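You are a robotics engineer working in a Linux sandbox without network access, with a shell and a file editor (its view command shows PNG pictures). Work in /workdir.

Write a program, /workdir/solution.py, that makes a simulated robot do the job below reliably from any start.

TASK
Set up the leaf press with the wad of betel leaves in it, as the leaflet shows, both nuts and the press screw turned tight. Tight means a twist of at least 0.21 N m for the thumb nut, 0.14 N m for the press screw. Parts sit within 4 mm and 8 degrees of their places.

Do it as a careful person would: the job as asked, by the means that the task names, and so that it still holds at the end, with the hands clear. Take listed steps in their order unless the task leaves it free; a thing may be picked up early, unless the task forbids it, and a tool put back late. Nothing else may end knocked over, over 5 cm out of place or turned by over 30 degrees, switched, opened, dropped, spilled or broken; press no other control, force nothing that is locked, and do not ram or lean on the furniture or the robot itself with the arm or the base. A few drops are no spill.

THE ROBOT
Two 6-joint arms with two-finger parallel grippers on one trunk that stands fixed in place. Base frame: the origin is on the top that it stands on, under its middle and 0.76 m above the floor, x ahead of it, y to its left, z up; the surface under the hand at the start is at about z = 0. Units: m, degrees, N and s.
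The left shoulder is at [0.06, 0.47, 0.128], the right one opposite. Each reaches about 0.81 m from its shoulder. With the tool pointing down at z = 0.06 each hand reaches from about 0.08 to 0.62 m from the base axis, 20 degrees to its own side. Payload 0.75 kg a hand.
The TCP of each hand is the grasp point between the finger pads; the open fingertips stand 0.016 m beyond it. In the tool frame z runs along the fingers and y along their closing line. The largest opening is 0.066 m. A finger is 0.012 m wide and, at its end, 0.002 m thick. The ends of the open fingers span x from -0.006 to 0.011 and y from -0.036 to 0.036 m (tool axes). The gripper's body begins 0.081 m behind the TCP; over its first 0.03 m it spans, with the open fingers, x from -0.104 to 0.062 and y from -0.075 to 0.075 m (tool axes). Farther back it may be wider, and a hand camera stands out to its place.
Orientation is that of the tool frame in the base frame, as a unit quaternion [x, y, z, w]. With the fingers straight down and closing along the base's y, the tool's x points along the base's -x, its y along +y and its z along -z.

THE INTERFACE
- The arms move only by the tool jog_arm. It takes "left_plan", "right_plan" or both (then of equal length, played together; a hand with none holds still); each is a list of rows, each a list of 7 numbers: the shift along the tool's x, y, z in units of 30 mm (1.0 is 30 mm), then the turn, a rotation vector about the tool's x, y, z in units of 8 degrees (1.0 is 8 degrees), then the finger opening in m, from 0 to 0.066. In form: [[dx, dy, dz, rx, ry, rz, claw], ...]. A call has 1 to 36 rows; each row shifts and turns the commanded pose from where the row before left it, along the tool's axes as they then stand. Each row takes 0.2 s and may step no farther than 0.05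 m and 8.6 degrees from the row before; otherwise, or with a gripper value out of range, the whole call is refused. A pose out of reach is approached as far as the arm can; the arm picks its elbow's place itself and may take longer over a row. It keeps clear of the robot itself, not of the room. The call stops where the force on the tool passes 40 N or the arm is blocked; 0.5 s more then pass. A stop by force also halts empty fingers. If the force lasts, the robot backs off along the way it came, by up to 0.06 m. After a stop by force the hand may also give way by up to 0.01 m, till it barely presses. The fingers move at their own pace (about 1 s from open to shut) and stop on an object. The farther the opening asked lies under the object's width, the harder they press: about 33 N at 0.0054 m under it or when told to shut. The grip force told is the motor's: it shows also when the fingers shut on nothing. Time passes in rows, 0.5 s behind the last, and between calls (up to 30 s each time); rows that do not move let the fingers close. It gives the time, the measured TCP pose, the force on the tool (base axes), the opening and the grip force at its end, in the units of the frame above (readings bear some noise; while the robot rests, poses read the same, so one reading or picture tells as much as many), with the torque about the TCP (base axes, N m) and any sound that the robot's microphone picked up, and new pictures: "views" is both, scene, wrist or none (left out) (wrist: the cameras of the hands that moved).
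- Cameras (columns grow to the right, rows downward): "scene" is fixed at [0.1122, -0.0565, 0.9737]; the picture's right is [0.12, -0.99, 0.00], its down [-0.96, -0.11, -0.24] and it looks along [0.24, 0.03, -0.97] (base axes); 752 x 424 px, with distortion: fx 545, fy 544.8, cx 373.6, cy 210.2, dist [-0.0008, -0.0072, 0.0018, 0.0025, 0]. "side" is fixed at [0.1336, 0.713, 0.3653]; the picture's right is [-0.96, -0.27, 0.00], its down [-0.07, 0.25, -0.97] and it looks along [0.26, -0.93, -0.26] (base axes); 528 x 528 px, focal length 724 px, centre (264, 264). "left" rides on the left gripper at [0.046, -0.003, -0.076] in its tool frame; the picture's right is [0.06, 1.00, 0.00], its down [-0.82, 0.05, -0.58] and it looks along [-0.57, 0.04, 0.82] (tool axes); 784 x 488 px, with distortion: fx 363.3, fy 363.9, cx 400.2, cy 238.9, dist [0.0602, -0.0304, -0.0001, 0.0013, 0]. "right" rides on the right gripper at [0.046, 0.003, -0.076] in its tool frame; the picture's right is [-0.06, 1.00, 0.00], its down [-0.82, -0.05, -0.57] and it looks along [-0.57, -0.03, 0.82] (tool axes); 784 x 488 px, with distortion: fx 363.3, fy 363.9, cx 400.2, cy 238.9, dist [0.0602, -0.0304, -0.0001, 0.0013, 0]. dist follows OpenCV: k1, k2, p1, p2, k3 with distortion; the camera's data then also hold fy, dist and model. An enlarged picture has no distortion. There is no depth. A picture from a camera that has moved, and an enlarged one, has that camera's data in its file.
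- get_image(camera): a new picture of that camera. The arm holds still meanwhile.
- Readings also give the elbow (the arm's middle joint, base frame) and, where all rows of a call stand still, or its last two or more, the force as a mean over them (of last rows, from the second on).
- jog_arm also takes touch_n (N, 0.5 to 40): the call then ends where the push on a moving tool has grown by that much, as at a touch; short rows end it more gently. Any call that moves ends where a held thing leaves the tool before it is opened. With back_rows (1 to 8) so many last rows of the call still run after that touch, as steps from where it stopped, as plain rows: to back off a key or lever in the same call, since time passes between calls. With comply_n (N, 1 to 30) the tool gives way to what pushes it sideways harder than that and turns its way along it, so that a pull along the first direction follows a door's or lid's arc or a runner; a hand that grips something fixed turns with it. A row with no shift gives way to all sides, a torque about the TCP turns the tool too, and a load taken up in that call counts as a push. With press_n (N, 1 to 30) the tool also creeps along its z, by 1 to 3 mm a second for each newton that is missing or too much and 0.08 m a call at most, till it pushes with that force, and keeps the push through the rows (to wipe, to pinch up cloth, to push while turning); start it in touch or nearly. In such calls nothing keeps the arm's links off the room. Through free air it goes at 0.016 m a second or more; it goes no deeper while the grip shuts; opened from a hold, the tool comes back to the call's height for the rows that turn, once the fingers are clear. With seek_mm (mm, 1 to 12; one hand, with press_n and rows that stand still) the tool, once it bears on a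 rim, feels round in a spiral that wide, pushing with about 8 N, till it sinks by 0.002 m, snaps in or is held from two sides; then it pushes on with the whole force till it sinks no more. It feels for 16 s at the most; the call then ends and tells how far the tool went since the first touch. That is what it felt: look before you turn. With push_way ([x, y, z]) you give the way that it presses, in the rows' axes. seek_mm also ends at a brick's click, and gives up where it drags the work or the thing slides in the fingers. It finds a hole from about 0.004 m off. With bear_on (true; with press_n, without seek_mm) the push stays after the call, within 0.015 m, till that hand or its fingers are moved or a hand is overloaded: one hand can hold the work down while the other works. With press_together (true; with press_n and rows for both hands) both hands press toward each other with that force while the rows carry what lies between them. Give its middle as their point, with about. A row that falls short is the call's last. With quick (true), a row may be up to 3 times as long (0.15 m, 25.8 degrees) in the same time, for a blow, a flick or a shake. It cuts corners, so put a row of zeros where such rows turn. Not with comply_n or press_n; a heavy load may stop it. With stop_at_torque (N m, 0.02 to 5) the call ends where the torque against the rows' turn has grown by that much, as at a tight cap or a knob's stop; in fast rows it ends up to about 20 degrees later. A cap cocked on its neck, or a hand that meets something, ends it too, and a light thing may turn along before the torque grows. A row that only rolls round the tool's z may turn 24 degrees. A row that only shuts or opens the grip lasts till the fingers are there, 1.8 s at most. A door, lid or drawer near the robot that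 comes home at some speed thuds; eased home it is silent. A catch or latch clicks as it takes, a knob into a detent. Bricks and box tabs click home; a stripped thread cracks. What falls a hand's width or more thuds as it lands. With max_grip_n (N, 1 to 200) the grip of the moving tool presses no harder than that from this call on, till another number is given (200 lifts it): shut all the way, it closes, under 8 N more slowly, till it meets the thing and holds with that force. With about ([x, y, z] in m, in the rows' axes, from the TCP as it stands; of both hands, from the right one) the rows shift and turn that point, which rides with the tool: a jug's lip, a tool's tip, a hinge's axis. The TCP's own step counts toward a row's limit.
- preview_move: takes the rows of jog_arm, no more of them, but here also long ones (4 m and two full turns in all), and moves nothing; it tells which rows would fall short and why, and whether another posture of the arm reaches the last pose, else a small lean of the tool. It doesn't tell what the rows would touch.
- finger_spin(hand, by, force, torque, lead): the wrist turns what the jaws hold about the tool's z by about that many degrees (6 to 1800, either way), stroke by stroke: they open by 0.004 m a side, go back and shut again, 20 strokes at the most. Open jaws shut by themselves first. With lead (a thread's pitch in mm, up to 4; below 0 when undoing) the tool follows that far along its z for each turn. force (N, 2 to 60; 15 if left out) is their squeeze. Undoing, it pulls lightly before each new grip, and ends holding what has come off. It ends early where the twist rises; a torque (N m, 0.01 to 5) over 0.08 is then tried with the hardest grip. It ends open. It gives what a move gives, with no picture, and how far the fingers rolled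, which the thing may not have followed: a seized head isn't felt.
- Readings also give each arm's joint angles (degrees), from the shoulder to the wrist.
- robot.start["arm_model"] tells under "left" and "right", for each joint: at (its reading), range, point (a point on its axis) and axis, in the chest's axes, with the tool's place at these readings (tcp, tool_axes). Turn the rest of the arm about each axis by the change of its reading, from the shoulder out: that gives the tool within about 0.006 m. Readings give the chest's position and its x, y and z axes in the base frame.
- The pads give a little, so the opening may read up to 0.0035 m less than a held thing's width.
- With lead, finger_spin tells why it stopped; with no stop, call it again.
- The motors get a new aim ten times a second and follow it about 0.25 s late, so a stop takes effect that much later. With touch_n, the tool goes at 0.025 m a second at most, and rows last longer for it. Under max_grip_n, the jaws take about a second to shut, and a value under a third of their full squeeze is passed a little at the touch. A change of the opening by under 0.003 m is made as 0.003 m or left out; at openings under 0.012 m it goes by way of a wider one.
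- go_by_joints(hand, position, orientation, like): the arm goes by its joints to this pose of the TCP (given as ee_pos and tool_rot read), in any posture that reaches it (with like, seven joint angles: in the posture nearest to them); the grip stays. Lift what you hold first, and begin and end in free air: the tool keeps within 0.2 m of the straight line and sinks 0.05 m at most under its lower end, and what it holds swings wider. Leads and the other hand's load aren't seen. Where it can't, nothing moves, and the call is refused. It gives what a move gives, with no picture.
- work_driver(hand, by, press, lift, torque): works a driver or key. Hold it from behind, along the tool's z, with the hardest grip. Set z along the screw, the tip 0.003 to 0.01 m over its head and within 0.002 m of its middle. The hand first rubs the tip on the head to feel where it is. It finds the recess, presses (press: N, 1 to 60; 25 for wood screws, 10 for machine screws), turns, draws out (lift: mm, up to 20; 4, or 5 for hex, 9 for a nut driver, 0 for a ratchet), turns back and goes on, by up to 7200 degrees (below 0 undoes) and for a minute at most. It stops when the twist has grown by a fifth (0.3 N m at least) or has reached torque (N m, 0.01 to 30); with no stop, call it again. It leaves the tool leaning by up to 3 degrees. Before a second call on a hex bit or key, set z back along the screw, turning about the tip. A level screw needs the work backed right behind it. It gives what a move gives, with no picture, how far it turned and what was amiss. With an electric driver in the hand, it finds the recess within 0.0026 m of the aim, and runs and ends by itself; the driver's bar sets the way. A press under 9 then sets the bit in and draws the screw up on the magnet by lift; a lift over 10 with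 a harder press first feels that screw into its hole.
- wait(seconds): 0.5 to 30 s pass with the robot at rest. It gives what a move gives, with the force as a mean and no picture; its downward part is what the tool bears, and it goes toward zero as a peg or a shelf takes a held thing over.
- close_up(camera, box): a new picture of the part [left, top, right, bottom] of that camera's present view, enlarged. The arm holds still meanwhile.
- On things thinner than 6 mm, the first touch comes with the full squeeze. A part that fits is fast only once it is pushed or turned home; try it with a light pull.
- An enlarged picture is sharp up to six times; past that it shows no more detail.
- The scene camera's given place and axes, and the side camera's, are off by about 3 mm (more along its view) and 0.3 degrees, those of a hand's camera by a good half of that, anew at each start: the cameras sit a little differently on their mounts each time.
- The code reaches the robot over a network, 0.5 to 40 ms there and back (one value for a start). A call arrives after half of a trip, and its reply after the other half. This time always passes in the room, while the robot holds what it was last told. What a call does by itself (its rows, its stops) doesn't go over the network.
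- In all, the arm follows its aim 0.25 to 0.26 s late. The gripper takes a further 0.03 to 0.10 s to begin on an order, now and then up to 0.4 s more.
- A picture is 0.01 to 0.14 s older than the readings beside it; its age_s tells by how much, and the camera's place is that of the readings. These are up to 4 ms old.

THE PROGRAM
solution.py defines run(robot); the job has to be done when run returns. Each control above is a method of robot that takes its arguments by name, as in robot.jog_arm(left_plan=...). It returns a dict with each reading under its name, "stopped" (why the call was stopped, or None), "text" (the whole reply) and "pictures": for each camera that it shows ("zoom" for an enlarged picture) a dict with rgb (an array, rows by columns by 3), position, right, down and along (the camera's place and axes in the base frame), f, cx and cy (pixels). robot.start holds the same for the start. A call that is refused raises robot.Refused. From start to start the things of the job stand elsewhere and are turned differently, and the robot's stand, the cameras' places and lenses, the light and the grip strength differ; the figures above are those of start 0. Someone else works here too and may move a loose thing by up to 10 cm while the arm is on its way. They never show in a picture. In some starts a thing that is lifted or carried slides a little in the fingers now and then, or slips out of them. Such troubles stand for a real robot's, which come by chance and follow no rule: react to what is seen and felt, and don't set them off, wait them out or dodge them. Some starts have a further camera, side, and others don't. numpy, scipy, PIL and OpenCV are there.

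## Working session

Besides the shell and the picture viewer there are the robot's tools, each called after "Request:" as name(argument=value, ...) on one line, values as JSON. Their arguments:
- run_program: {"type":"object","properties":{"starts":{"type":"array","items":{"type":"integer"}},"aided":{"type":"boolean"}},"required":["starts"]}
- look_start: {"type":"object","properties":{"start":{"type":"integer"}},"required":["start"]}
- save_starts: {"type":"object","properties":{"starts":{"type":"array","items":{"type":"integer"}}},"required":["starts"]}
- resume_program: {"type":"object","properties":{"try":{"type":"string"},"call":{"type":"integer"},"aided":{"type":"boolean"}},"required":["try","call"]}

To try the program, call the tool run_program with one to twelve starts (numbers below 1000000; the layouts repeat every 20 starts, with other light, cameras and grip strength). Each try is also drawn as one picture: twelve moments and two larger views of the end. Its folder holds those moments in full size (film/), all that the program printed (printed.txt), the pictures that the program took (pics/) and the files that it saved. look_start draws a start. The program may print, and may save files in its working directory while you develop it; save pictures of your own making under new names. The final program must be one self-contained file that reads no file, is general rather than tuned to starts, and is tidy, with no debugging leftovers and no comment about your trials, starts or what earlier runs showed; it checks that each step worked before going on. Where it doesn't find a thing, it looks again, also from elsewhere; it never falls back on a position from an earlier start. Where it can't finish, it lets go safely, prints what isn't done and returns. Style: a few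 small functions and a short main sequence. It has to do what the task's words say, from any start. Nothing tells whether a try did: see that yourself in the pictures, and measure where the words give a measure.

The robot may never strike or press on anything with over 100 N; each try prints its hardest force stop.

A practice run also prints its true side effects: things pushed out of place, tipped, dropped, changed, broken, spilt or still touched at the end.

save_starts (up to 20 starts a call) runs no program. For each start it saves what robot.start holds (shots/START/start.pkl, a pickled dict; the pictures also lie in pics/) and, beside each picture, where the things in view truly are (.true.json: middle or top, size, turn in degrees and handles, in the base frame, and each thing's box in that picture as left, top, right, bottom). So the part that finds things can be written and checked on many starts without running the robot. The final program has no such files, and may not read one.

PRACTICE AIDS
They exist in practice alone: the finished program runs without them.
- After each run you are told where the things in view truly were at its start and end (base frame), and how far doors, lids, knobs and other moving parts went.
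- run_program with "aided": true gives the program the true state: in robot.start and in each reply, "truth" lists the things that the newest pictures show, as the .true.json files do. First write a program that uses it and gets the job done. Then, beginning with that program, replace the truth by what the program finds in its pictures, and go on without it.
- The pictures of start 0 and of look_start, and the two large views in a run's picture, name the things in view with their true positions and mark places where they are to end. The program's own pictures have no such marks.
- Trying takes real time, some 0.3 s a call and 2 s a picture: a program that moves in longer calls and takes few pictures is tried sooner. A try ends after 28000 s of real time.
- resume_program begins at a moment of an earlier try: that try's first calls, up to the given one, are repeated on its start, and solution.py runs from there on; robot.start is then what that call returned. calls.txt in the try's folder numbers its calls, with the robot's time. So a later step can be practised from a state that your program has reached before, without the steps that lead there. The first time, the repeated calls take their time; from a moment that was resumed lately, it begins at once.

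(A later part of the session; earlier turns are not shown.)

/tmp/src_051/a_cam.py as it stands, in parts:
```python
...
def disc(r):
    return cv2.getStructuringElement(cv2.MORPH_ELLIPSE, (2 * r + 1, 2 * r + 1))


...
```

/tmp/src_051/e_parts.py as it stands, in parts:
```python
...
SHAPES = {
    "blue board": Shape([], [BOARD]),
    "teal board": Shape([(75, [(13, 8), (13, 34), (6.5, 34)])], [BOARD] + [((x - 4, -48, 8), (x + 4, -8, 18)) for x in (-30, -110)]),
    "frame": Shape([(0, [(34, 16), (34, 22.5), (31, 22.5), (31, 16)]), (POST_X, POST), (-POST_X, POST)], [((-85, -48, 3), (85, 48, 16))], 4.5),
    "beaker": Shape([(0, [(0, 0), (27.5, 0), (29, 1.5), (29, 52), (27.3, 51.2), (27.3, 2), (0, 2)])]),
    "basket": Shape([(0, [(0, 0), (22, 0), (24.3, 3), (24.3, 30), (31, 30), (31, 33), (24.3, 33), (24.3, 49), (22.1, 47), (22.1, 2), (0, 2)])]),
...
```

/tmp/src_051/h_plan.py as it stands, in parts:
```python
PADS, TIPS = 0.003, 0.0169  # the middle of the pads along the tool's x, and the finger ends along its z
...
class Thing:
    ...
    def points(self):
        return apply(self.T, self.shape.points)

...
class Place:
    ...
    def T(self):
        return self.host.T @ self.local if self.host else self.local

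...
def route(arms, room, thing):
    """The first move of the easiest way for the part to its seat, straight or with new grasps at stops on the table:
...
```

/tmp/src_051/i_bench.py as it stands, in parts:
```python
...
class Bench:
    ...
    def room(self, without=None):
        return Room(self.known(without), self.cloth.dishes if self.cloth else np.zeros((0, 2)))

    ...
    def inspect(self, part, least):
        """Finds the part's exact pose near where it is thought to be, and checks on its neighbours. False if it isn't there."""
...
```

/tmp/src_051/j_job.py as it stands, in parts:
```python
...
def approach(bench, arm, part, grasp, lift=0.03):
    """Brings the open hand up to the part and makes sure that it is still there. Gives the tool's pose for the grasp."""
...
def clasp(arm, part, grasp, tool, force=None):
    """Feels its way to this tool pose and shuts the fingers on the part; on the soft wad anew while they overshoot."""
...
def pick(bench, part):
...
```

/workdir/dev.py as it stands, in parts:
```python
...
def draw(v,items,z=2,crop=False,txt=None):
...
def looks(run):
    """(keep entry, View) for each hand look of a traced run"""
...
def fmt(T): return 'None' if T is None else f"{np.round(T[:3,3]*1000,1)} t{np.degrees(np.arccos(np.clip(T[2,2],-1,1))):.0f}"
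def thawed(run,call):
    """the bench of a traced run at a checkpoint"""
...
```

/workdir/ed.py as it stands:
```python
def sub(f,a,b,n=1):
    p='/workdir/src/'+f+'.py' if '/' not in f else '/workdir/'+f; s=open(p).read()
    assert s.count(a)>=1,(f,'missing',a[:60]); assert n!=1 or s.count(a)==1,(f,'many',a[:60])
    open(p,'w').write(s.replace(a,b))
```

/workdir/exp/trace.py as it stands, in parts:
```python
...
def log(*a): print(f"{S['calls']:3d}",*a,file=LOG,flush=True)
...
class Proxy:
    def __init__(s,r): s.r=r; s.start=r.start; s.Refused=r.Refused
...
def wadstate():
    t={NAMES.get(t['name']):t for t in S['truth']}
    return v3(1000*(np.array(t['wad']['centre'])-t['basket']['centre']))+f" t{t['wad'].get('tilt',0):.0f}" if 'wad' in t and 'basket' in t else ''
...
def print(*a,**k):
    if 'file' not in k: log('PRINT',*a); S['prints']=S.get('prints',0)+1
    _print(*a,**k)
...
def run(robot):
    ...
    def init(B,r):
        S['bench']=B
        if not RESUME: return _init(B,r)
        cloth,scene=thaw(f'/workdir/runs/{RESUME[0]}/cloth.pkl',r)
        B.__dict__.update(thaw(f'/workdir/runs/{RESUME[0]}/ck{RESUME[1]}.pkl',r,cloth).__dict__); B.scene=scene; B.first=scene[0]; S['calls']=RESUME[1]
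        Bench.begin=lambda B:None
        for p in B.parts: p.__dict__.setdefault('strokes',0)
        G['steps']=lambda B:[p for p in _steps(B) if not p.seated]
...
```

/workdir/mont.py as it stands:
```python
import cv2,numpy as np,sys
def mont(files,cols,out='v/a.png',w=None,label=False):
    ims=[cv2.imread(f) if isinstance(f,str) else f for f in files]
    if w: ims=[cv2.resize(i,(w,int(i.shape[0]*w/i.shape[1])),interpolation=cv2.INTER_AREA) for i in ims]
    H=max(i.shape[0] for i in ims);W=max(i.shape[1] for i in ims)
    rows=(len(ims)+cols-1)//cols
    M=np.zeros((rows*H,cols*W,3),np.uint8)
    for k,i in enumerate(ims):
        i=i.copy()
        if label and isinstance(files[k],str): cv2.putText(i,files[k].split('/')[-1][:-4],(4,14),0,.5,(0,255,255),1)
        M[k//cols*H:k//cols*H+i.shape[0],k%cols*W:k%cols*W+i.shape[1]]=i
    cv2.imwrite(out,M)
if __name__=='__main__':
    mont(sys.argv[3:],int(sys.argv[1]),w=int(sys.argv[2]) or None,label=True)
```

```bash
cd /workdir && W=200 ./lg 051_start122 520 600 | grep -v "   fit\|   search" | head -90
```

```text
520   roll grip -282 J6 -141.7 twist -0.01 w40.3 F [-4.5 -8.6 -4.4] [0.9 -0.1 -4.4] 
521   look r grip learnt [-0.0 -0.0 0.0][-0.0 0.0 -0.0] | frame [342, -62, 72] y-102 t0; nut [355, -2, 139] y-152 t0; nut [330, -123, 134] y-84 t0
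526   ease left 0.3 [0.7 -0.6 -0.3][0.2 -0.1 -0.1] 1.6/1.6/4 -3.5/1.5/-4 12.5/0.5/-4 4.0/1.7/4 0.3/0.9/4
528   fingers clasp 0 -> 26.9 18.0 [-0.6 -1.2 0.0][-0.5 0.3 0.1]
529   roll tighten 284 J6 140.9 twist 0.11 w25.2 F [-5.5 -10.6 -1.4] [0.3 -1.6 0.2] 
531   fingers release 40 -> 40.3 0.1 [-0.2 -0.3 0.1][0.0 0.0 0.2]
533   roll grip -283 J6 -142.1 twist -0.05 w40.3 F [-8.3 -13.4 -5.1] [0.1 0.7 0.0] 
534   look r grip learnt [-0.1 0.1 0.1][0.0 0.0 -0.0] | frame [341, -62, 72] y-101 t0; nut [353, -1, 138] y-61 t0; nut [330, -123, 134] y-84 t0
540   ease left 0.2 [-0.8 -1.2 -0.2][0.0 0.0 0.1] -4.7/0.9/3 6.0/2.8/-4 1.5/1.1/3 -0.3/3.5/-4 8.7/1.8/-4 0.2/1.5/3
542   fingers clasp 0 -> 26.2 17.4 [1.1 1.0 -0.6][0.0 -0.2 -0.0]
543   roll tighten 284 J6 141.2 twist 0.16 w25.2 F [-5.6 -11.7 -0.9] [-2.0 1.6 -1.2] 
545   fingers release 40 -> 40.3 0.2 [-0.2 -0.2 0.0][-0.1 0.1 0.2]
547   roll grip -283 J6 -141.8 twist -0.07 w40.3 F [4.0 7.5 3.9] [1.7 1.3 0.6] 
548   look r grip learnt [0.1 -0.3 -0.1][-0.1 0.0 0.0] | frame [341, -62, 72] y-101 t0; nut [353, -1, 137] y29 t0; nut [330, -123, 134] y-84 t0
555   ease left -1.4 [0.5 -0.1 1.4][-0.0 0.1 -0.1] -1.7/1.5/3 5.6/1.9/-3 3.2/0.8/4 -1.2/2.1/4 6.0/0.4/-4 1.9/1.3/2 -1.4/0.5/3
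557   fingers clasp 0 -> 26.6 16.9 [1.0 0.7 0.1][0.3 -0.3 -0.0]
558   roll tighten 284 J6 141.1 twist 0.16 w25.2 F [-8.6 -13.5 0.3] [-1.5 -3.3 -0.9] 
560   fingers release 40 -> 40.3 0.1 [-0.4 -0.5 0.2][-0.1 0.1 0.1]
562   roll grip -283 J6 -142.0 twist -0.10 w40.3 F [5.2 7.1 2.6] [0.9 1.7 -1.6] 
563   look r grip learnt [0.0 0.2 0.0][0.0 -0.0 -0.0] | frame [340, -62, 72] y-100 t0; nut [350, -1, 136] y119 t0; nut [329, -123, 134] y-83 t0
567   ease left -1.5 [0.8 0.2 1.5][0.4 -0.4 0.1] -2.0/2.2/4 9.1/1.7/-4 2.1/1.5/3 -1.5/0.8/2
569   fingers clasp 0 -> 26.6 17.2 [0.6 0.2 0.1][0.0 -0.2 0.4]
570   roll tighten 284 J6 141.5 twist 0.18 w25.2 F [2.4 1.7 5.1] [-0.4 -3.1 -0.7] 
572   fingers release 40 -> 40.3 0.0 [-0.4 -0.5 0.2][-0.2 0.2 0.1]
574   roll grip -284 J6 -142.2 twist -0.09 w40.3 F [-2.2 -3.9 -0.7] [1.2 1.3 -1.6] 
575   look r grip learnt [0.0 0.1 0.1][0.0 -0.0 -0.0] | frame [338, -62, 72] y-99 t0; nut [348, -1, 135] y-151 t0; nut [329, -124, 134] y-82 t0
579   ease left -1.8 [-0.1 0.6 1.8][0.1 -0.1 -0.0] -2.1/2.1/3 5.7/1.7/-4 4.0/1.8/3 -1.8/0.6/1
581   fingers clasp 0 -> 26.4 17.3 [-1.2 0.5 -1.9][-0.0 0.1 0.2]
582    ! jog_arm {'stop_at_torque': 0.1} {'stopped': 'stopped in row 36 (right hand): the torque grew by the amount asked; the commanded pose is now the measured one'}
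582   roll tighten 284 J6 140.9 twist -0.23 w25.2 F [3.0 6.1 3.3] [0.5 -1.6 -0.6] STOP
584   fingers release 40 -> 40.3 0.1 [-0.8 -0.8 0.4][-0.3 0.1 0.2]
586   roll grip -15 J6 125.9 twist -0.07 w40.3 F [-7.5 -12.5 -4.0] [0.2 0.1 0.5] 
587   look r grip learnt [0.1 0.4 -0.4][0.2 0.2 -0.0] | frame [337, -62, 72] y-98 t0; nut [346, -1, 134] y-60 t0; nut [328, -124, 134] y-81 t0
594   ease left -2.5 [0.8 1.0 2.6][0.5 -0.3 0.0] -2.8/1.1/4 5.0/0.9/-4 1.9/0.5/3 0.5/3.5/-2 7.1/1.0/-4 2.5/2.7/0 -2.5/1.3/2
596   fingers clasp 0 -> 26.6 30.2 [0.8 -0.5 0.6][0.0 -0.2 -0.2]
597   roll wrench 2 J6 127.2 twist 0.15 w26.4 F [1.2 -0.1 -0.1] [0.0 -0.2 0.0] 
598   roll wrench 2 J6 129.4 twist 0.16 w26.4 F [-6.9 -12.6 -2.8] [0.2 -0.4 -0.5] 
599   roll wrench 2 J6 131.6 twist 0.13 w26.2 F [6.2 10.9 5.0] [-0.3 0.3 -0.0] 
600   roll wrench 2 J6 133.6 twist 0.11 w25.9 F [6.3 11.6 6.2] [-0.0 -0.3 -0.0] 
```

```bash
cd /workdir && for r in 051_start122 051_start123 051_start125 051_start128 051_start130; do echo $r; grep "STROKE\|SETTLES" runs/$r/log.txt; ./py - <<'E' 2>/dev/null
E
done; cat py; ls runs/051_start123; cat dev.py | head -60
```

```text
051_start122
192  STROKE [4.0 -1.0 -12.0] t0 asked [-3.1 -0.8 0.0] F [8.0 11.9 0.6]
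196  SETTLES True seen [1.2 -1.4 8.8] true [2.0 -2.0 -12.0] t0
051_start123
185  STROKE [3.0 3.0 -12.0] t0 asked [-3.3 -3.1 0.0] F [-3.7 10.3 -1.2]
189  SETTLES True seen [1.0 1.2 8.8] true [1.0 2.0 -12.0] t0
051_start125
156  STROKE [-4.0 0.0 -12.0] t0 asked [3.5 0.3 0.0] F [-4.3 5.8 0.6]
178  STROKE [-3.0 -3.0 -12.0] t0 asked [1.5 2.7 0.0] F [4.1 -8.4 2.6]
182  SETTLES True seen [-2.3 -1.4 8.8] true [-3.0 0.0 -12.0] t0
051_start128
195  STROKE [-1.0 0.0 -12.0] t0 asked [16.8 2.8 -12.5] F [-6.2 10.4 -0.7]
205  SETTLES True seen [-1.2 -0.9 8.8] true [-1.0 0.0 -12.0] t0
051_start130
144  STROKE [3.0 0.0 -12.0] t0 asked [-3.0 0.5 0.0] F [6.4 -7.2 2.6]
148  SETTLES True seen [2.1 0.3 8.8] true [2.0 0.0 -12.0] t0
#!/bin/bash
cd /workdir; PYTHONPATH=/workdir:$PYTHONPATH exec python3 "$@"
calls.txt
ck100.pkl
ck189.pkl
ck233.pkl
ck312.pkl
ck360.pkl
ck479.pkl
ck53.pkl
ck534.pkl
ck662.pkl
ck705.pkl
ck9.pkl
cloth.pkl
film
film.png
keep.pkl
log.txt
pics
printed.txt
solution.py
import sys,pickle,json,glob,time,os
for f in sorted(glob.glob('/workdir/src/[a-y]_*.py')): exec(compile(open(f).read(),f,'exec'))
from mont import mont
np.set_printoptions(suppress=True,precision=2,linewidth=200,floatmode='fixed',sign=' ')
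def draw(v,items,z=2,crop=False,txt=None):
    im=cv2.resize(v.rgb[:,:,::-1],None,fx=z,fy=z,interpolation=cv2.INTER_CUBIC)
    for sh,T in items:
        P,_=sh.edges(apply(inv(T),v.T[:3,3]),max(.0012,5/z*np.linalg.norm(T[:3,3]-v.T[:3,3])/v.K[0,0]))
        uv=(v.project(apply(T,P))+.5)*z-.5
        for p in np.round(uv).astype(int):
            if 0<=p[0]<im.shape[1]-1 and 0<=p[1]<im.shape[0]-1: im[p[1]:p[1]+2,p[0]:p[0]+2]=(255,0,255)
    if crop:
        c=(uv.min(0)+uv.max(0))/2; h=int((uv.max(0)-uv.min(0)).max()*.58)+4
        im=cv2.getRectSubPix(im,(2*h,2*h),(float(int(c[0])+.5),float(int(c[1])+.5)))
        im=cv2.resize(im,(crop,crop),interpolation=cv2.INTER_AREA)
    if txt: cv2.putText(im,txt,(3,14),0,.45,(0,255,255),1)
    return im
def Rz(a): return rot([0,0,np.radians(a)])
def load(path):
    def un(o):
        if isinstance(o,(tuple,list)) and len(o)==2 and isinstance(o[0],str) and o[0]=='view':
            v=View.__new__(View); v.slopes=v.greens=None; v.__dict__.update(o[1]); v.white=getattr(v,'white',None) if hasattr(v,'white') else grey_of(v.rgb); return v
        if isinstance(o,(list,tuple)): return [un(x) for x in o]
        if isinstance(o,dict): return {k:un(v) for k,v in o.items()}
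        return o
    return un(pickle.load(open(path,'rb')))
def looks(run):
    """(keep entry, View) for each hand look of a traced run"""
    K=pickle.load(open(f'/workdir/runs/{run}/keep.pkl','rb'))
    fs=[f for f in sorted(glob.glob(f'/workdir/runs/{run}/pics/*.json'),key=lambda f:int(os.path.basename(f).split('_')[0])) if f.endswith(('left.json','right.json')) and not os.path.basename(f).startswith('000')]
    fs=fs[-len(K):] if len(fs)>len(K) else fs
    for k,f in zip(K,fs):
        def get(k=k,f=f):
            pic=json.load(open(f)); pic['rgb']=cv2.imread(f[:-4]+'png')[:,:,::-1]
            v=View(pic,k['white']); fi=Fingers(k['width'])
            for piece in fi.both(Fingers.WEDGE)+fi.both(Fingers.ROOT): v.cover(piece,3,k['eye'])
            v.T=k['T']; return v
        yield k,get
NAMES={'leaf press frame':'frame','juice beaker':'beaker','strainer basket':'basket','betel leaf wad':'wad','piston':'piston','crossbar':'crossbar','thumb nut':'nut','press screw':'screw','strainer board':'blue board','crossbar board':'teal board'}
def pic(f):
    p=json.load(open(f[:-4]+'.json' if f.endswith('.png') else f)); p['rgb']=cv2.imread(f.rsplit('.',1)[0]+'.png')[:,:,::-1]; return p
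def surveys(run):
    """list of [whole, zooms...] per survey"""
    fs=sorted(glob.glob(f'/workdir/runs/{run}/pics/*.json'),key=lambda f:int(os.path.basename(f).split('_')[0])); out=[]; white=None
    for f in fs:
        b=os.path.basename(f)
        if b.startswith('000') or 'true' in b: continue
        if b.endswith('scene.json'): out.append([f])
        elif b.endswith('zoom.json'): out[-1].append(f)
    return out
def views_of(fs,white=None):
    w=View(pic(fs[0]),white); return [w]+[View(pic(f),w.white) for f in fs[1:]]
def fake_bench(views):
    B=Bench.__new__(Bench); B.arms=fake_arms(); B.boards=[Thing("blue board"),Thing("teal board")]; B.frame=Thing('frame')
    B.parts=[Thing(k) for k in ("crossbar","basket","beaker","piston","wad","screw","nut","nut")]; B.scene=views; steps(B)
    for b in B.boards: b.T=find_board(b.kind,views[1:] or views)
    B.cloth=None; B.frame.T=B.search(B.frame,views)[0]; return B
def truth0(start): return json.load(open(f'/workdir/shots/{start%20}/pics/000_scene.true.json'))['things']
def fmt(T): return 'None' if T is None else f"{np.round(T[:3,3]*1000,1)} t{np.degrees(np.arccos(np.clip(T[2,2],-1,1))):.0f}"
def thawed(run,call):
```

```bash
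cd /workdir && cat > e1.py <<'E'
from ed import sub
sub('f_room', '''    """How high things stand over each spot of the table, to keep the hand clear of them."""''',
 '''    """How high things stand over each spot of the table, to keep the hand clear of them.
    A slope keeps it off the leaflet and the dishes behind the boards, and yields a little to a part that lies as far out as outermost."""''')
sub('f_room', "def __init__(self, things, dishes):", "def __init__(self, things, dishes, outermost):")
sub('f_room', '''        self.height = np.maximum(self.height, np.clip((x - self.far - 0.015) * 1.5, 0, 0.28)).astype(np.float32)
''', '''        slope = np.clip(1.5 * (x - np.clip(outermost, self.far + 0.015, self.far + 0.045)), 0, 0.28).astype(np.float32)
''')
sub('f_room', "cv2.dilate(self.height, disc(r))", "cv2.dilate(np.maximum(self.height, slope), disc(r))")
sub('h_plan', "(room.height < 0.01)", "(room.wider[..., 0] < 0.01)")
sub('h_plan', '''"wad": (1, [''', '''"wad": (3, [''')
sub('i_bench', '''        self.busy = self.scene = self.first = self.cloth = None
''', '''        self.busy = self.scene = self.first = self.cloth = None
        self.outermost = 0
''')
sub('i_bench', "self.cloth.dishes if self.cloth else np.zeros((0, 2)))", "self.cloth.dishes if self.cloth else np.zeros((0, 2)), self.outermost)")
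sub('i_bench', '''        spot, results = part.middle, []
''', '''        spot, results, self.outermost = part.middle, [], part.points[:, 0].max()
''')
sub('j_job', '''    """Feels its way to this tool pose and shuts the fingers on the part; on the soft wad anew while they overshoot."""''',
'''    """Feels its way to this tool pose and shuts the fingers on the part; for a light hold anew while they overshoot."""''')
sub('j_job', '''if part.kind == "wad" and arm.squeeze > 1.7:''', '''if force == LIGHT and arm.squeeze > 1.7 * LIGHT:''')
sub('j_job', '''def pick(bench, part):
''', '''def pick(bench, part):
    """Takes the part up. The wad falls straight into the basket only from a light hold."""
''')
sub('j_job', '''    arm, grasp, _ = route(bench.arms, room, part)
    tool = approach(bench, arm, part, grasp)
    clasp(arm, part, grasp, tool)
''', '''    arm, grasp, place = route(bench.arms, room, part)
    tool = approach(bench, arm, part, grasp)
    clasp(arm, part, grasp, tool, LIGHT if part.kind == "wad" and place is part.seat else None)
''')
sub('j_job', '''WRIST_FRICTION = 0.14
''', '''WRIST_FRICTION = 0.14
LIGHT, HARDEST = 1, 200
''')
sub('j_job', "(-PADS, 0, 0.002), 200)", "(-PADS, 0, 0.002), HARDEST)")
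sub('j_job', "np.linalg.norm(way) < 0.0025 and", "np.linalg.norm(way) < 0.002 and")
E
./py e1.py; sed -i "s/for p in B.parts: p.__dict__.setdefault('strokes',0)/B.__dict__.setdefault('outermost',0)/" exp/trace.py; sed -n 60,80p dev.py; grep -n "B.cloth=None" dev.py; sed -i "s/B.cloth=None; B.frame/B.cloth=None; B.outermost=0; B.frame/" dev.py; grep -n "\.height" src/*.py
```

```text
def thawed(run,call):
    """the bench of a traced run at a checkpoint"""
    G=globals()
    def thaw(path,cloth=None):
        class Un(pickle.Unpickler):
            def persistent_load(s,i): return None if i=='robot' else cloth if i=='cloth' else G[i[6:]] if i.startswith('class') else SHAPES[i[6:]]
        return Un(open(path,'rb')).load()
    cloth,scene=thaw(f'/workdir/runs/{run}/cloth.pkl'); B=thaw(f'/workdir/runs/{run}/ck{call}.pkl',cloth); B.scene=scene; B.first=scene[0]
    if not hasattr(cloth,'dishes'): B.cloth=Cloth(scene,B.known())
    for t in B.parts: t.origin=None
    return B,steps(B)
def near_truth(T,kind,truth):
    m=apply(T,SHAPES[kind].middle); d=[np.linalg.norm(m-t['centre']) for t in truth if NAMES.get(t['name'])==kind]
    return min(d)*1000 if d else np.nan
def fake_arms():
    class A: held=None
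    out=[A(),A()]
    for a,y in zip(out,(.47,-.47)): a.told=Linkage(np.array([.06,y,.128]))
    return out
57:    B.cloth=None; B.frame.T=B.search(B.frame,views)[0]; return B
src/f_room.py:9:        self.height = np.where((np.hypot(x, y) < 0.05) | ((x < 0) & (abs(y) < 0.05)), 1, 0).astype(np.float32)
src/f_room.py:14:        np.maximum.at(self.height, self.cells(dishes[(dishes[:, 1] < self.sides[0]) | (dishes[:, 1] > self.sides[1])]), 0.03)
src/f_room.py:17:            np.maximum.at(self.height, self.cells(P), P[:, 2].astype(np.float32))
src/f_room.py:18:        self.wider = np.stack([cv2.dilate(np.maximum(self.height, slope), disc(r)) for r in self.MARGINS], axis=-1)
src/f_room.py:35:        heights = self.height[self.cells(around)]
src/f_room.py:40:        sunk = self.height[self.cells(P)] - P[:, 2]
```

```bash
cd /workdir && cat > e1.py <<'E'
from ed import sub
sub('i_bench', '''        spot, results, self.outermost = part.middle, [], part.points[:, 0].max()
''', '''        spot, results = part.middle, []
''')
sub('i_bench', '''            elif self.inspect(part, least=1 if count else 0.8):
                return
''', '''            elif self.inspect(part, least=1 if count else 0.8):
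                self.outermost = part.points[:, 0].max()
                return
''')
E
./py e1.py; sed -i "s/    for t in B.parts: t.origin=None/    B.__dict__.setdefault('outermost',0)\n    for t in B.parts: t.origin=None/" dev.py
cat > t1.py <<'E'
from dev import *
B,order=thawed('051_start126',118); wad=order[2]
K=[k for k,g in looks('051_start126') if k['call']>200][0]
wad.T=[T for a,T in K['things'] if a=='wad'][0]; print(fmt(wad.T),wad.middle,wad.T[:3,2])
B.outermost=wad.points[:,0].max()
room=B.room(wad); print('far',room.far,B.outermost)
a,g,pl=route(B.arms,room,wad); print(a.side,g.lean,fmt(pl.T))
E
./py t1.py; ./rs 051_start126 118 exp/wadonly.py; cat exp/wadonly.py
```

```text
[ 498.80  138.80   18.40] t90 [ 0.49  0.13  0.02] [-0.72 -0.69  0.00]
far 0.47544367799142406 0.5088934491673385
left 45.0 [ 400.00  240.30    8.00] t0
def only_wad(B):
    w=_steps(B)[2]; w.seated=False; w.T=w.seat.T
    return [w]
def _run(robot):
    S['pcap']=1
    b=Bench(robot); parts=only_wad(b)
    if globals().get('LATER'):
        for a in b.arms: a.take(robot.start); a.lead=SAG; a.aim=a.q+a.lead
        b.busy=min(b.arms,key=lambda a:abs(a.tool[1,3]))
    for p in parts: mount(b,p)
    log('RESULT',wadstate())
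    raise SystemError
```

```bash
cd /workdir && cat > exp/first.py <<'E'
_mount=mount
def mount(B,p):
    _mount(B,p); log('RESULT',wadstate()); raise SystemError
E
./rs 051_start126 118 exp/first.py
```

```text
(no output)
```

Request:
resume_program(try="051_start126", call=118, aided=true)

```text
start 126: the program ran to its end; ended at 423 s after 207 calls; force stops 0; side effects: none; picture: runs/052_start126/film.png
truly, at the start (base frame, m): leaf press frame middle [0.299, 0.063, 0.072], turned -82.0 degrees; juice beaker middle [0.187, 0.247, 0.034], turned -89.0 degrees; strainer basket middle [0.348, 0.233, 0.033], turned -22.0 degrees; betel leaf wad middle [0.435, 0.19, 0.014], turned -74.0 degrees; piston middle [0.26, 0.235, 0.03], turned -140.0 degrees; crossbar middle [0.207, -0.148, 0.025], turned -1.0 degrees; thumb nut middle [0.131, -0.102, 0.01], turned -30.0 degrees; thumb nut middle [0.324, -0.081, 0.015], turned 161.0 degrees; press screw middle [0.445, -0.088, 0.029], turned 165.0 degrees; crossbar board middle [0.309, -0.127, 0.017], turned -91.0 degrees; steel cup of fennel seeds middle [0.33, -0.25, 0.02], turned -90.0 degrees; steel cup of rock sugar middle [0.42, -0.255, 0.02], turned -90.0 degrees; leaflet middle [0.597, 0.01, 0.133], turned -90.0 degrees; strainer board middle [0.302, 0.248, 0.004], turned -89.0 degrees; steel cup of cardamom pods middle [0.365, -0.335, 0.02], turned -90.0 degrees; fresh betel leaf middle [0.347, 0.416, 0.005], its own corners [[0.309, 0.455, 0.005], [0.295, 0.406, 0.006], [0.352, 0.39, 0.005], [0.366, 0.437, 0.004]], 100% lying open
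truly, at the end (base frame, m): leaf press frame middle [0.299, 0.063, 0.072], turned -82.0 degrees; juice beaker middle [0.299, 0.062, 0.042], turned -11.0 degrees; strainer basket middle [0.298, 0.063, 0.063], turned -71.0 degrees; betel leaf wad middle [0.3, 0.064, 0.051], turned -69.0 degrees; piston middle [0.26, 0.235, 0.03], turned -140.0 degrees; crossbar middle [0.207, -0.148, 0.025], turned -1.0 degrees; thumb nut middle [0.131, -0.102, 0.01], turned -30.0 degrees; thumb nut middle [0.324, -0.081, 0.015], turned 161.0 degrees; press screw middle [0.445, -0.088, 0.029], turned 165.0 degrees; crossbar board middle [0.309, -0.127, 0.017], turned -91.0 degrees; strainer board middle [0.302, 0.248, 0.004], turned -89.0 degrees; side plate middle [0.26, -0.535, 0.01], turned -90.0 degrees; steel cup of cardamom pods middle [0.365, -0.335, 0.02], turned -90.0 degrees; steel cup of fennel seeds middle [0.33, -0.25, 0.02], turned -90.0 degrees; leaflet middle [0.597, 0.01, 0.133], turned -90.0 degrees; lid middle [0.51, -0.55, 0.059], turned -12.0 degrees
dev cap
```

```bash
cd /workdir && W=200 ./lg 052_start126 118 400 | grep -v "   fit\|   search\|travel" | head -70
```

```text
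118 === MOUNT wad t 0 cpu 0s
120   look l look_at learnt [0.8 0.8 0.1][0.0 -0.0 0.0] | wad [435, 190, 14] y-74 t23
122   look l look_at learnt [0.1 -0.2 -0.1][0.0 -0.0 -0.0] | wad [435, 190, 14] y-74 t23
122  inspect wad 0.30 0.30 0.30 0.27 best [442.1 199.7 2.6] t0 y-0 lost: []
122  route wad left lean 0 h8 stand [400.0 240.3 8.0] t0 y0 1.9s
124   look l approach learnt [-0.0 -0.1 0.3][-0.0 -0.0 0.0] | wad [435, 190, 14] y-74 t23
133   ease left 0.1 [0.8 0.1 -0.1][0.2 -0.1 0.0] 27.2/0.5/3 21.4/0.5/3 14.9/0.7/2 8.1/1.6/3 4.2/1.6/0 -0.3/1.5/2 3.2/1.8/-3 3.4/2.1/2 0.1/0.8/2
135   fingers clasp 0 -> 33.7 3.7 [-0.1 -0.1 0.0][-0.1 0.1 0.0]
136   look l check_hand learnt [-0.1 0.1 -0.4][0.0 0.0 -0.0] | wad [435, 190, 14] y-74 t23
137  route wad left lean 0 h7 stand [430.0 90.3 0.0] t0 y0 1.8s
139   look l check_hand learnt [0.0 0.0 0.4][-0.0 -0.0 -0.0] | wad [422, 81, 38] y-91 t21
142   ease left -0.9 [1.4 -0.8 0.9][-0.2 -0.3 0.1] 7.5/1.8/3 1.2/0.4/3 -0.9/1.6/2
143   look l check_hand learnt [-0.0 -0.1 -0.2][-0.0 0.0 0.0] | wad [422, 82, 22] y-91 t21
144   ease left 0.4 [0.4 0.2 -0.4][-0.0 -0.1 -0.2] 0.4/0.4/2
147   ease left -0.7 [0.1 -1.2 0.7][-0.2 -0.1 -0.2] 5.2/0.2/2 2.9/0.6/3 -0.7/1.2/1
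149   fingers put 36 -> 36.6 0.1 [0.2 0.2 0.4][0.2 0.0 -0.0]
150   fingers put 43 -> 43.7 0.1 [0.4 -0.1 0.9][0.0 -0.2 -0.0]
153   fingers look_at 66 -> 65.9 0.0 [0.1 -0.1 -0.0][-0.0 0.0 -0.0]
154   look l look_at learnt [0.4 -0.3 0.1][-0.1 -0.0 -0.1] | wad [423, 83, 9] y-86 t0
156   look l look_at learnt [0.0 -0.2 -0.4][0.1 -0.1 -0.1] | wad [423, 83, 9] y-86 t0
156  inspect wad 0.43 0.43 0.43 0.21 best [429.1 91.1 0.2] t0 y0 lost: []
156  route wad left lean 0 h8 SEAT 0.2s
158   look l approach learnt [0.2 -0.2 -0.1][0.1 -0.1 -0.0] | wad [423, 83, 9] y-86 t0
169   ease left -2.3 [0.3 -0.9 2.3][-0.0 -0.0 -0.3] 23.9/0.4/-1 20.1/1.6/2 13.1/0.4/2 7.8/2.0/2 2.0/0.4/2 1.0/1.8/0 -3.2/2.2/-2 6.1/1.1/-3 1.2/0.6/1 2.9/1.1/-0 -2.3/0.9/2
171   fingers clasp 0 -> 32.6 2.6 [0.4 -0.6 -0.1][-0.2 -0.1 0.0]
172   fingers clasp 37 -> 36.6 0.1 [0.8 -1.4 -0.0][-0.4 -0.2 0.0]
173   fingers clasp 0 -> 33.3 1.1 [-0.1 0.1 0.0][0.0 -0.0 0.0]
174   look l check_hand learnt [0.1 0.1 -0.1][0.0 0.0 0.0] | wad [422, 83, 9] y-86 t0
175  route wad left lean 0 h5 SEAT 0.0s
177   look l check_hand learnt [-0.6 0.1 -0.2][0.1 0.0 -0.0] | wad [299, 64, 122] y-80 t0
177    sight [-0.3 -0.4 -0.0][0.0 -0.0 -0.0] 
180   ease left 0.4 [0.7 -0.2 -0.4][0.0 -0.0 -0.1] 8.1/0.4/2 3.2/0.5/2 0.4/0.8/2
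181   look l check_hand learnt [0.0 0.3 -0.3][0.0 0.0 0.1] | wad [298, 64, 108] y-80 t0
181    sight [-0.1 -0.0 0.0][0.0 -0.0 -0.0] 
189   ease left -0.8 [0.3 -0.9 0.8][-0.3 -0.1 -0.3] 2.5/0.7/3 -0.0/1.0/3 5.8/0.8/-5 2.1/1.1/0 -0.6/3.5/1 4.8/1.3/-4 1.4/2.3/2 -0.8/1.0/1
191   ease left -0.2 [0.2 -0.7 0.2][-0.1 0.0 0.2] 4.0/0.9/3 -0.2/0.7/2
193   fingers put 36 -> 36.3 0.1 [0.9 -0.5 -0.1][-0.3 -0.2 0.0]
194   fingers put 43 -> 42.9 0.1 [-0.6 1.0 0.0][0.3 0.2 -0.0]
196   look l seat_views learnt [-0.0 -0.2 0.2][-0.1 -0.0 -0.1] | wad [303, 63, 51] y-70 t0
198   fingers look_at 66 -> 65.9 0.1 [0.4 -0.9 -0.2][-0.3 -0.2 0.1]
199   look l look_at learnt [-0.3 -0.2 0.2][-0.0 0.0 0.1] | wad [303, 63, 51] y-70 t0
201   look l stroke learnt [0.2 0.2 -0.1][0.0 -0.0 -0.1] | wad [303, 63, 51] y-70 t0
210   ease left -1.3 [-0.3 0.1 1.3][-0.1 0.2 -0.0] 29.3/1.5/0 22.8/1.5/1 18.1/0.8/2 12.6/0.6/2 6.8/0.6/2 2.4/0.8/2 -1.6/1.9/1 9.1/3.2/-3 -1.3/0.3/0
212   ease left 0.9 [2.2 0.6 -0.9][-0.1 0.0 0.4] 1.6/1.8/2 0.9/2.3/4
213  STROKE [4.0 -1.0 -12.0] t0 asked [-4.9 0.6 0.0] F [6.5 -9.9 2.0]
215   look l seat_views learnt [-0.1 -0.0 0.1][-0.0 -0.0 -0.0] | wad [301, 65, 51] y-70 t0
217   look l look_at learnt [-0.1 -0.1 0.2][-0.0 -0.0 0.0] | wad [301, 65, 51] y-70 t0
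219   look l stroke learnt [0.1 0.3 -0.4][0.0 0.0 0.1] | wad [301, 65, 51] y-70 t0
226   ease left -2.1 [0.7 -1.1 2.1][-0.1 0.2 0.0] 31.4/1.3/3 25.7/1.2/3 18.9/0.6/3 12.9/1.7/4 6.9/1.4/3 2.2/1.2/3 -2.1/1.3/2
230   ease left 1.2 [-0.7 -0.1 -1.2][0.2 0.4 -0.1] 3.5/1.0/2 2.1/0.7/4 1.8/0.5/4 1.2/0.7/6
231  STROKE [2.0 1.0 -12.0] t0 asked [-2.5 -1.3 0.0] F [-1.0 5.2 6.1]
233   look l seat_views learnt [0.1 0.1 -0.1][0.0 -0.0 0.0] | wad [301, 64, 51] y-70 t0
235   look l look_at learnt [-0.2 -0.1 0.4][-0.1 0.0 -0.0] | wad [301, 64, 51] y-70 t0
237   look l stroke learnt [-0.2 -0.2 -0.0][-0.1 0.1 0.1] | wad [301, 64, 51] y-70 t0
244   ease left -1.1 [0.5 0.2 1.1][0.0 -0.4 -0.2] 28.3/0.9/0 22.8/0.9/1 17.0/1.1/2 12.1/0.7/3 6.0/0.7/3 1.8/0.9/2 -1.1/0.6/-1
245   ease left -0.7 [1.1 -1.9 0.7][0.2 -0.3 -0.1] -0.7/2.2/2
246  STROKE [2.0 0.0 -12.0] t0 asked [-13.3 -10.6 -12.5] F [-3.0 9.2 -1.5]
253   ease left 0.4 [-0.1 0.7 -0.4][0.2 0.0 0.1] 22.8/1.9/2 15.9/0.2/3 9.9/1.2/4 2.3/2.4/0 1.2/0.9/-1 0.4/0.7/-0
255   look l seat_views learnt [-0.2 -0.1 -0.0][-0.0 0.0 -0.0] | wad [301, 64, 51] y-70 t0
257   look l look_at learnt [-0.1 0.1 0.2][-0.0 0.0 0.0] | wad [301, 64, 51] y-70 t0
259   look l stroke learnt [0.4 0.5 -0.3][0.1 -0.1 -0.1] | wad [301, 64, 51] y-70 t0
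268   ease left 0.7 [-1.0 0.3 -0.7][0.5 -0.1 0.0] 29.7/1.6/3 23.0/0.9/3 16.5/1.0/3 10.9/1.5/3 5.2/0.9/2 1.9/1.8/1 1.0/2.0/2 5.2/1.1/-4 0.7/1.0/2
271   ease left 1.5 [-1.8 1.0 -1.5][0.6 -0.0 -0.1] 2.8/1.9/3 2.2/1.8/5 1.5/2.1/7
272  STROKE [3.0 1.0 -12.0] t0 asked [1.7 -1.8 0.0] F [-3.3 6.6 2.0]
274   look l seat_views learnt [-0.1 -0.0 -0.2][-0.0 0.0 0.0] | wad [301, 63, 51] y-70 t0
276   look l look_at learnt [-0.1 -0.4 0.4][-0.1 -0.0 -0.1] | wad [301, 63, 51] y-70 t0
278   look l stroke learnt [0.1 0.3 -0.0][0.1 -0.0 -0.0] | wad [301, 63, 51] y-70 t0
285   ease left -1.3 [0.1 -0.6 1.3][-0.3 -0.3 -0.2] 26.4/2.1/-0 22.7/0.6/3 17.8/1.6/3 11.5/0.5/2 5.5/0.8/2 2.4/1.6/3 -1.3/0.6/2
288   ease left 2.0 [-0.3 0.9 -2.0][0.1 -0.3 -0.2] 3.1/0.6/4 2.7/0.6/5 2.0/1.0/9
289  STROKE [3.0 0.0 -12.0] t0 asked [-2.7 0.1 0.0] F [5.7 -9.8 3.9]
```

```bash
cd /workdir && W=200 ./lg 052_start126 213 400 | grep  "   fit\|STROKE\|SETTLES\|RESULT" | head -70
```

```text
213  STROKE [4.0 -1.0 -12.0] t0 asked [-4.9 0.6 0.0] F [6.5 -9.9 2.0]
217    fit settles wad 0.18/0.90 [2.7 1.1 -0.5][-0.0 -0.0 -0.2] 1
217    fit settles wad 0.16/0.78 [6.7 -10.5 -2.6][-0.0 0.0 68.3] 60
231  STROKE [2.0 1.0 -12.0] t0 asked [-2.5 -1.3 0.0] F [-1.0 5.2 6.1]
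235    fit settles wad 0.12/0.87 [3.0 0.6 -3.0][0.0 -0.0 0.0] 1
235    fit settles wad 0.14/1.00 [3.8 -4.8 -0.6][0.0 -0.0 38.6] 60
246  STROKE [2.0 0.0 -12.0] t0 asked [-13.3 -10.6 -12.5] F [-3.0 9.2 -1.5]
257    fit settles wad 0.12/0.39 [-1.2 1.7 0.1][-0.0 0.0 0.0] 1
257    fit settles wad 0.13/0.64 [9.2 -7.7 -0.7][0.0 -0.0 49.7] 60
272  STROKE [3.0 1.0 -12.0] t0 asked [1.7 -1.8 0.0] F [-3.3 6.6 2.0]
276    fit settles wad 0.12/0.79 [3.3 -0.2 -2.1][0.0 -0.0 -0.1] 1
276    fit settles wad 0.13/0.89 [18.9 -1.6 -2.2][0.0 -0.0 164.8] 60
289  STROKE [3.0 0.0 -12.0] t0 asked [-2.7 0.1 0.0] F [5.7 -9.8 3.9]
293    fit settles wad 0.19/0.88 [3.1 -0.1 -0.8][-0.0 -0.0 -0.1] 1
293    fit settles wad 0.18/1.00 [5.0 -8.7 -0.9][-0.0 0.0 44.5] 60
305  STROKE [3.0 0.0 -12.0] t0 asked [-2.5 0.1 0.0] F [5.1 -5.8 3.6]
309    fit settles wad 0.21/0.86 [3.4 0.5 1.3][-0.0 0.0 0.1] 1
309    fit settles wad 0.16/1.00 [3.1 0.0 -0.6][-0.0 0.0 0.9] 60
321  STROKE [3.0 1.0 -12.0] t0 asked [-2.9 -0.4 0.0] F [5.3 -5.2 4.4]
325    fit settles wad 0.20/0.85 [2.3 1.2 -2.0][0.0 -0.0 -0.1] 1
325    fit settles wad 0.17/0.95 [-1.2 -1.8 -0.4][-0.0 0.0 16.6] 60
325  SETTLES True seen [2.3 1.2 8.8] true [2.0 1.0 -12.0] t0
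325 RESULT [2.0 1.0 -12.0] t0
```

```bash
cd /workdir && cat > t1.py <<'E'
from dev import *
ims=[]
for k,g in looks('052_start126'):
    if k['call'] in (196,199,215,217,233,235,255,257,274,276,323,325):
        v=g(); th=dict(k['things'])
        ims.append(draw(v,[(SHAPES['basket'],th['basket'])][:1]+[],3,crop=300,txt=str(k['call'])))
mont(ims,4)
E
./py t1.py; cat mont.py
```

```text
import cv2,numpy as np,sys
def mont(files,cols,out='v/a.png',w=None,label=False):
    ims=[cv2.imread(f) if isinstance(f,str) else f for f in files]
    if w: ims=[cv2.resize(i,(w,int(i.shape[0]*w/i.shape[1])),interpolation=cv2.INTER_AREA) for i in ims]
    H=max(i.shape[0] for i in ims);W=max(i.shape[1] for i in ims)
    rows=(len(ims)+cols-1)//cols
    M=np.zeros((rows*H,cols*W,3),np.uint8)
    for k,i in enumerate(ims):
        i=i.copy()
        if label and isinstance(files[k],str): cv2.putText(i,files[k].split('/')[-1][:-4],(4,14),0,.5,(0,255,255),1)
        M[k//cols*H:k//cols*H+i.shape[0],k%cols*W:k%cols*W+i.shape[1]]=i
    cv2.imwrite(out,M)
if __name__=='__main__':
    mont(sys.argv[3:],int(sys.argv[1]),w=int(sys.argv[2]) or None,label=True)
```

View /workdir/v/a.png

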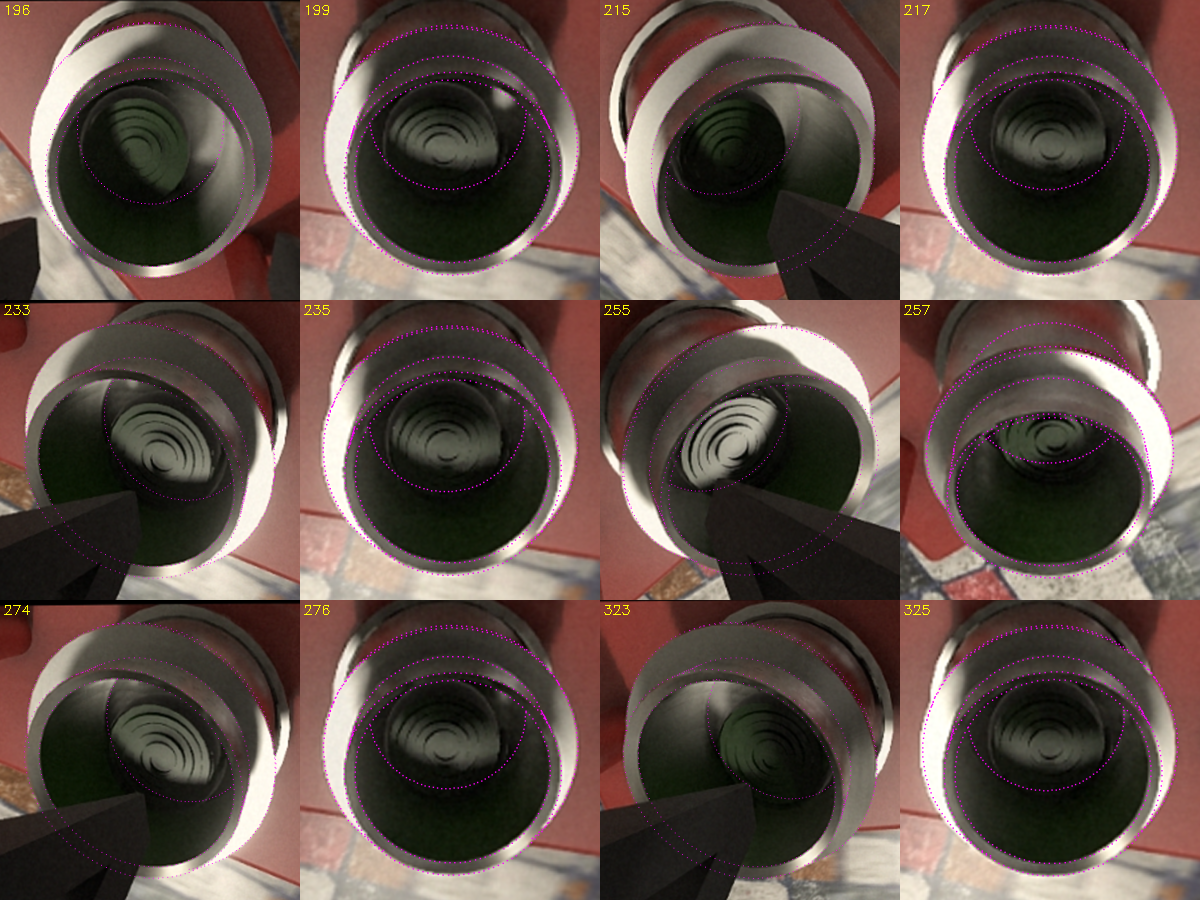

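```bash
cd /workdir && cat src/a_cam.py src/f_fit.py
```

```text
import copy
import functools
import itertools

import numpy as np
import cv2
from scipy.optimize import least_squares
from scipy.spatial.transform import Rotation

UP = np.array([0.0, 0.0, 1.0])
SPINS = np.radians(np.arange(0, 360, 15))


def unit(v):
    v = np.asarray(v, float)
    return v / np.linalg.norm(v, axis=-1, keepdims=True)


def rot(v):
    return cv2.Rodrigues(np.asarray(v, float))[0]


def rotvec(R):
    return Rotation.from_matrix(R).as_rotvec()


def pose(R=None, p=(0, 0, 0)):
    T = np.eye(4)
    T[:3, :3] = np.eye(3) if R is None else R
    T[:3, 3] = p
    return T


def inv(T):
    return pose(T[:3, :3].T, -T[:3, :3].T @ T[:3, 3])


def apply(T, P):
    return np.asarray(P) @ T[:3, :3].T + T[:3, 3]


def nudge(T, x):
    return pose(rot(x[3:6]) @ T[:3, :3], T[:3, 3] + x[:3])


def near(spot, reach):
    return lambda P: np.linalg.norm(P[..., :2] - spot[:2], axis=-1) < reach


def blur(img, sigma):
    return cv2.GaussianBlur(img, (0, 0), sigma)


def disc(r):
    return cv2.getStructuringElement(cv2.MORPH_ELLIPSE, (2 * r + 1, 2 * r + 1))


def grey_of(rgb):
    """The colour that a grey of middle brightness has in this picture."""
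    c = np.log(blur(rgb.astype(np.float32), 1.5)[::4, ::4].reshape(-1, 3) + 8)
    c = c[c[:, 1] > np.percentile(c[:, 1], 35)]
    tint = c - c[:, 1:2]
    middle = np.median(tint, axis=0)
    for width in (0.15, 0.1, 0.07, 0.07):
        middle = np.average(tint, axis=0, weights=np.exp(-0.5 * ((tint - middle) ** 2).sum(axis=1) / width ** 2) + 1e-9)
    return np.exp(middle + np.percentile(c[:, 1], 35))


class View:
    """A picture without distortion, and the camera's pose T."""

    def __init__(self, pic, white=None):
        self.K = np.array([[pic["f"], 0, pic["cx"]], [0, pic.get("fy", pic["f"]), pic["cy"]], [0, 0, 1.0]])
        self.rgb = np.ascontiguousarray(pic["rgb"])
        self.free = np.full(self.rgb.shape[:2], 255, np.uint8)
        if "dist" in pic:
            self.rgb, self.free = (cv2.undistort(a, self.K, np.asarray(pic["dist"], float)) for a in (self.rgb, self.free))
        self.free = cv2.erode(self.free, disc(3), borderValue=0)
        axes = np.array([pic["right"], pic["down"], pic["along"]], float).T
        self.T = self.told = pose(Rotation.from_matrix(axes).as_matrix(), pic["position"])
        self.white = grey_of(self.rgb) if white is None else white
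        self.slopes = self.greens = None

    @property
    def eye(self):
        return self.T[:3, 3]

    def shows(self, point, border=0):
        uv = self.project(point)
        return bool(np.all(uv > border) and np.all(uv < np.array(self.free.shape[::-1]) - border))

    def project(self, P, T=None):
        q = apply(inv(self.T if T is None else T), P)
        return (q[..., :2] / np.maximum(q[..., 2:], 1e-3)) * self.K[[0, 1], [0, 1]] + self.K[:2, 2]

    def cover(self, P, margin, T=None):
        """Takes the convex outline of these points out of the usable part of the picture."""
        hull = cv2.convexHull(np.clip(self.project(P, T), -9000, 9000).astype(np.int32))
        cv2.fillConvexPoly(self.free, hull, 0)
        cv2.polylines(self.free, [hull], True, 0, max(1, int(2 * margin)))

    def ortho(self, img, corner, size, step, z=0.0, T=None):
        Ti = inv(self.T if T is None else T)
        plane = np.array([[step, 0, corner[0]], [0, step, corner[1]], [0, 0, z], [0, 0, 1]])
        return cv2.warpPerspective(img, self.K @ Ti[:3] @ plane, size, flags=cv2.INTER_LINEAR | cv2.WARP_INVERSE_MAP)


def gap(A, B):
    """Shift and turn that take pose B to pose A."""
    return np.r_[A[:3, 3] - B[:3, 3], rotvec(A[:3, :3] @ B[:3, :3].T)]
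def sample(img, uv):
    uv = uv.astype(np.float32)
    return cv2.remap(img, uv[..., 0], uv[..., 1], cv2.INTER_LINEAR)


def slopes(view):
    if view.slopes is None:
        img = blur(view.rgb.astype(np.float32), 0.8)
        level = blur(img.mean(axis=2), 3)[..., None] + 25
        view.slopes = [cv2.Scharr(img, cv2.CV_32F, *way) / (32 * level) for way in ((1, 0), (0, 1))]
    return view.slopes


def edge_marks(view, shape, T, width, others):
    """Per model edge point: how it moves across the edge with the pose, and the picture's edges near it."""
    eye = view.eye
    pixel = np.linalg.norm(T[:3, 3] - eye) / view.K[0, 0]
    P, tangent = shape.edges(apply(inv(T), eye), max(3 * pixel, 0.0015, width / 2))
    if len(P) < 6:
        return None
    P, tangent = apply(T, P), tangent @ T[:3, :3].T
    uv = view.project(P)
    keep = sample(view.free, uv[None])[0] == 255
    for other, place in others:
        keep &= ~other.hides(apply(inv(place), P), apply(inv(place), eye), 0.16)
    if keep.sum() < 6:
        return None
    P, tangent, uv = P[keep], tangent[keep], uv[keep]
    along = unit(view.project(P + 1e-4 * tangent) - uv + 1e-12)
    normal = along[:, ::-1] * (1, -1)
    G = np.stack([((view.project(P + 1e-5 * e) - uv) * normal).sum(axis=1) * 1e5 for e in np.eye(3)], axis=1)
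    sigma = max(width / pixel, 0.9)
    t = np.arange(-np.ceil(2.5 * sigma) - 1, np.ceil(2.5 * sigma) + 2)
    spots = uv[:, None] + normal[:, None] * t[:, None]
    gx, gy = (sum(sample(g, spots + k * along[:, None]) for k in (-1.2, 0, 1.2)) / 3 for g in slopes(view))
    across, aside = (np.linalg.norm(gx * n[:, None, :1] + gy * n[:, None, 1:], axis=2) for n in (normal, along))
    a, b, c = across[:, :-2], across[:, 1:-1], across[:, 2:]
    strength = b ** 2 / (b ** 2 + 6 * aside[:, 1:-1] ** 2 + 0.045 ** 2) * ((b >= a) & (b > c))
    strength *= sample(view.free, spots[:, 1:-1]) == 255
    offset = t[1:-1] + np.clip(0.5 * (c - a) / (2 * b - a - c + 1e-9), -0.5, 0.5)
    return np.c_[G, np.cross(P - T[:3, 3], G)], offset, strength, sigma, keep.mean(), along


def coverage(hits, tangents):
    """The share of the edge points that were found, with edges of all directions counting alike."""
    doubled = (tangents @ (1, 1j)) ** 2
    spread = lambda weights: (weights @ abs(doubled)) ** 2 - 0.9 * abs(weights @ doubled) ** 2
    return np.sqrt(spread(hits) / spread(np.ones(len(tangents))))


def fit(shape, T, views, spread, widths=(0.002, 0.001, 0.0005, 0.0003), others=(), about=None):
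    """Lays the shape's edges on the pictures' edges. spread: how far each of the six pose values may be off; lobes turn freely.
    Gives the pose, the share of the edges that were found, and the share that was in sight."""
    about, binds = T if about is None else about, np.eye(6)
    if shape.lobed < np.inf:
        binds[3:, 3:] -= 0.95 * np.outer(T[:3, 2], T[:3, 2])
    stiff = binds @ np.diag(1 / np.square(spread)) @ binds
    found = sight = 0.0
    views = [view for view in views if view.shows(apply(T, shape.middle), -0.3 * view.free.shape[0])]
    for width in widths:
        marks = [m for m in (edge_marks(view, shape, T, width, others) for view in views) if m]
        if not marks:
            return T, 0.0, 0.0
        x, away = np.zeros(6), gap(T, about)
        for _ in range(5):
            H, g, hits = stiff.copy(), -stiff @ (away + x), []
            for J, offset, strength, sigma, *_ in marks:
                miss = offset - (J @ x)[:, None]
                w = strength * np.exp(-0.5 * (miss / sigma) ** 2)
                weight = 1 / (w.sum(axis=1) + 0.15) / (2.5 * sigma) ** 2
                H += J.T @ (J * (w.sum(axis=1) * weight)[:, None])
                g += J.T @ ((w * miss).sum(axis=1) * weight)
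                hits.append(w.max(axis=1))
            x += np.linalg.solve(H, g)
        T = nudge(T, x)
        found = np.average([coverage(hit, m[5]) for hit, m in zip(hits, marks)], weights=[len(hit) for hit in hits])
        sight = max(m[4] for m in marks)
    return T, found, sight
```

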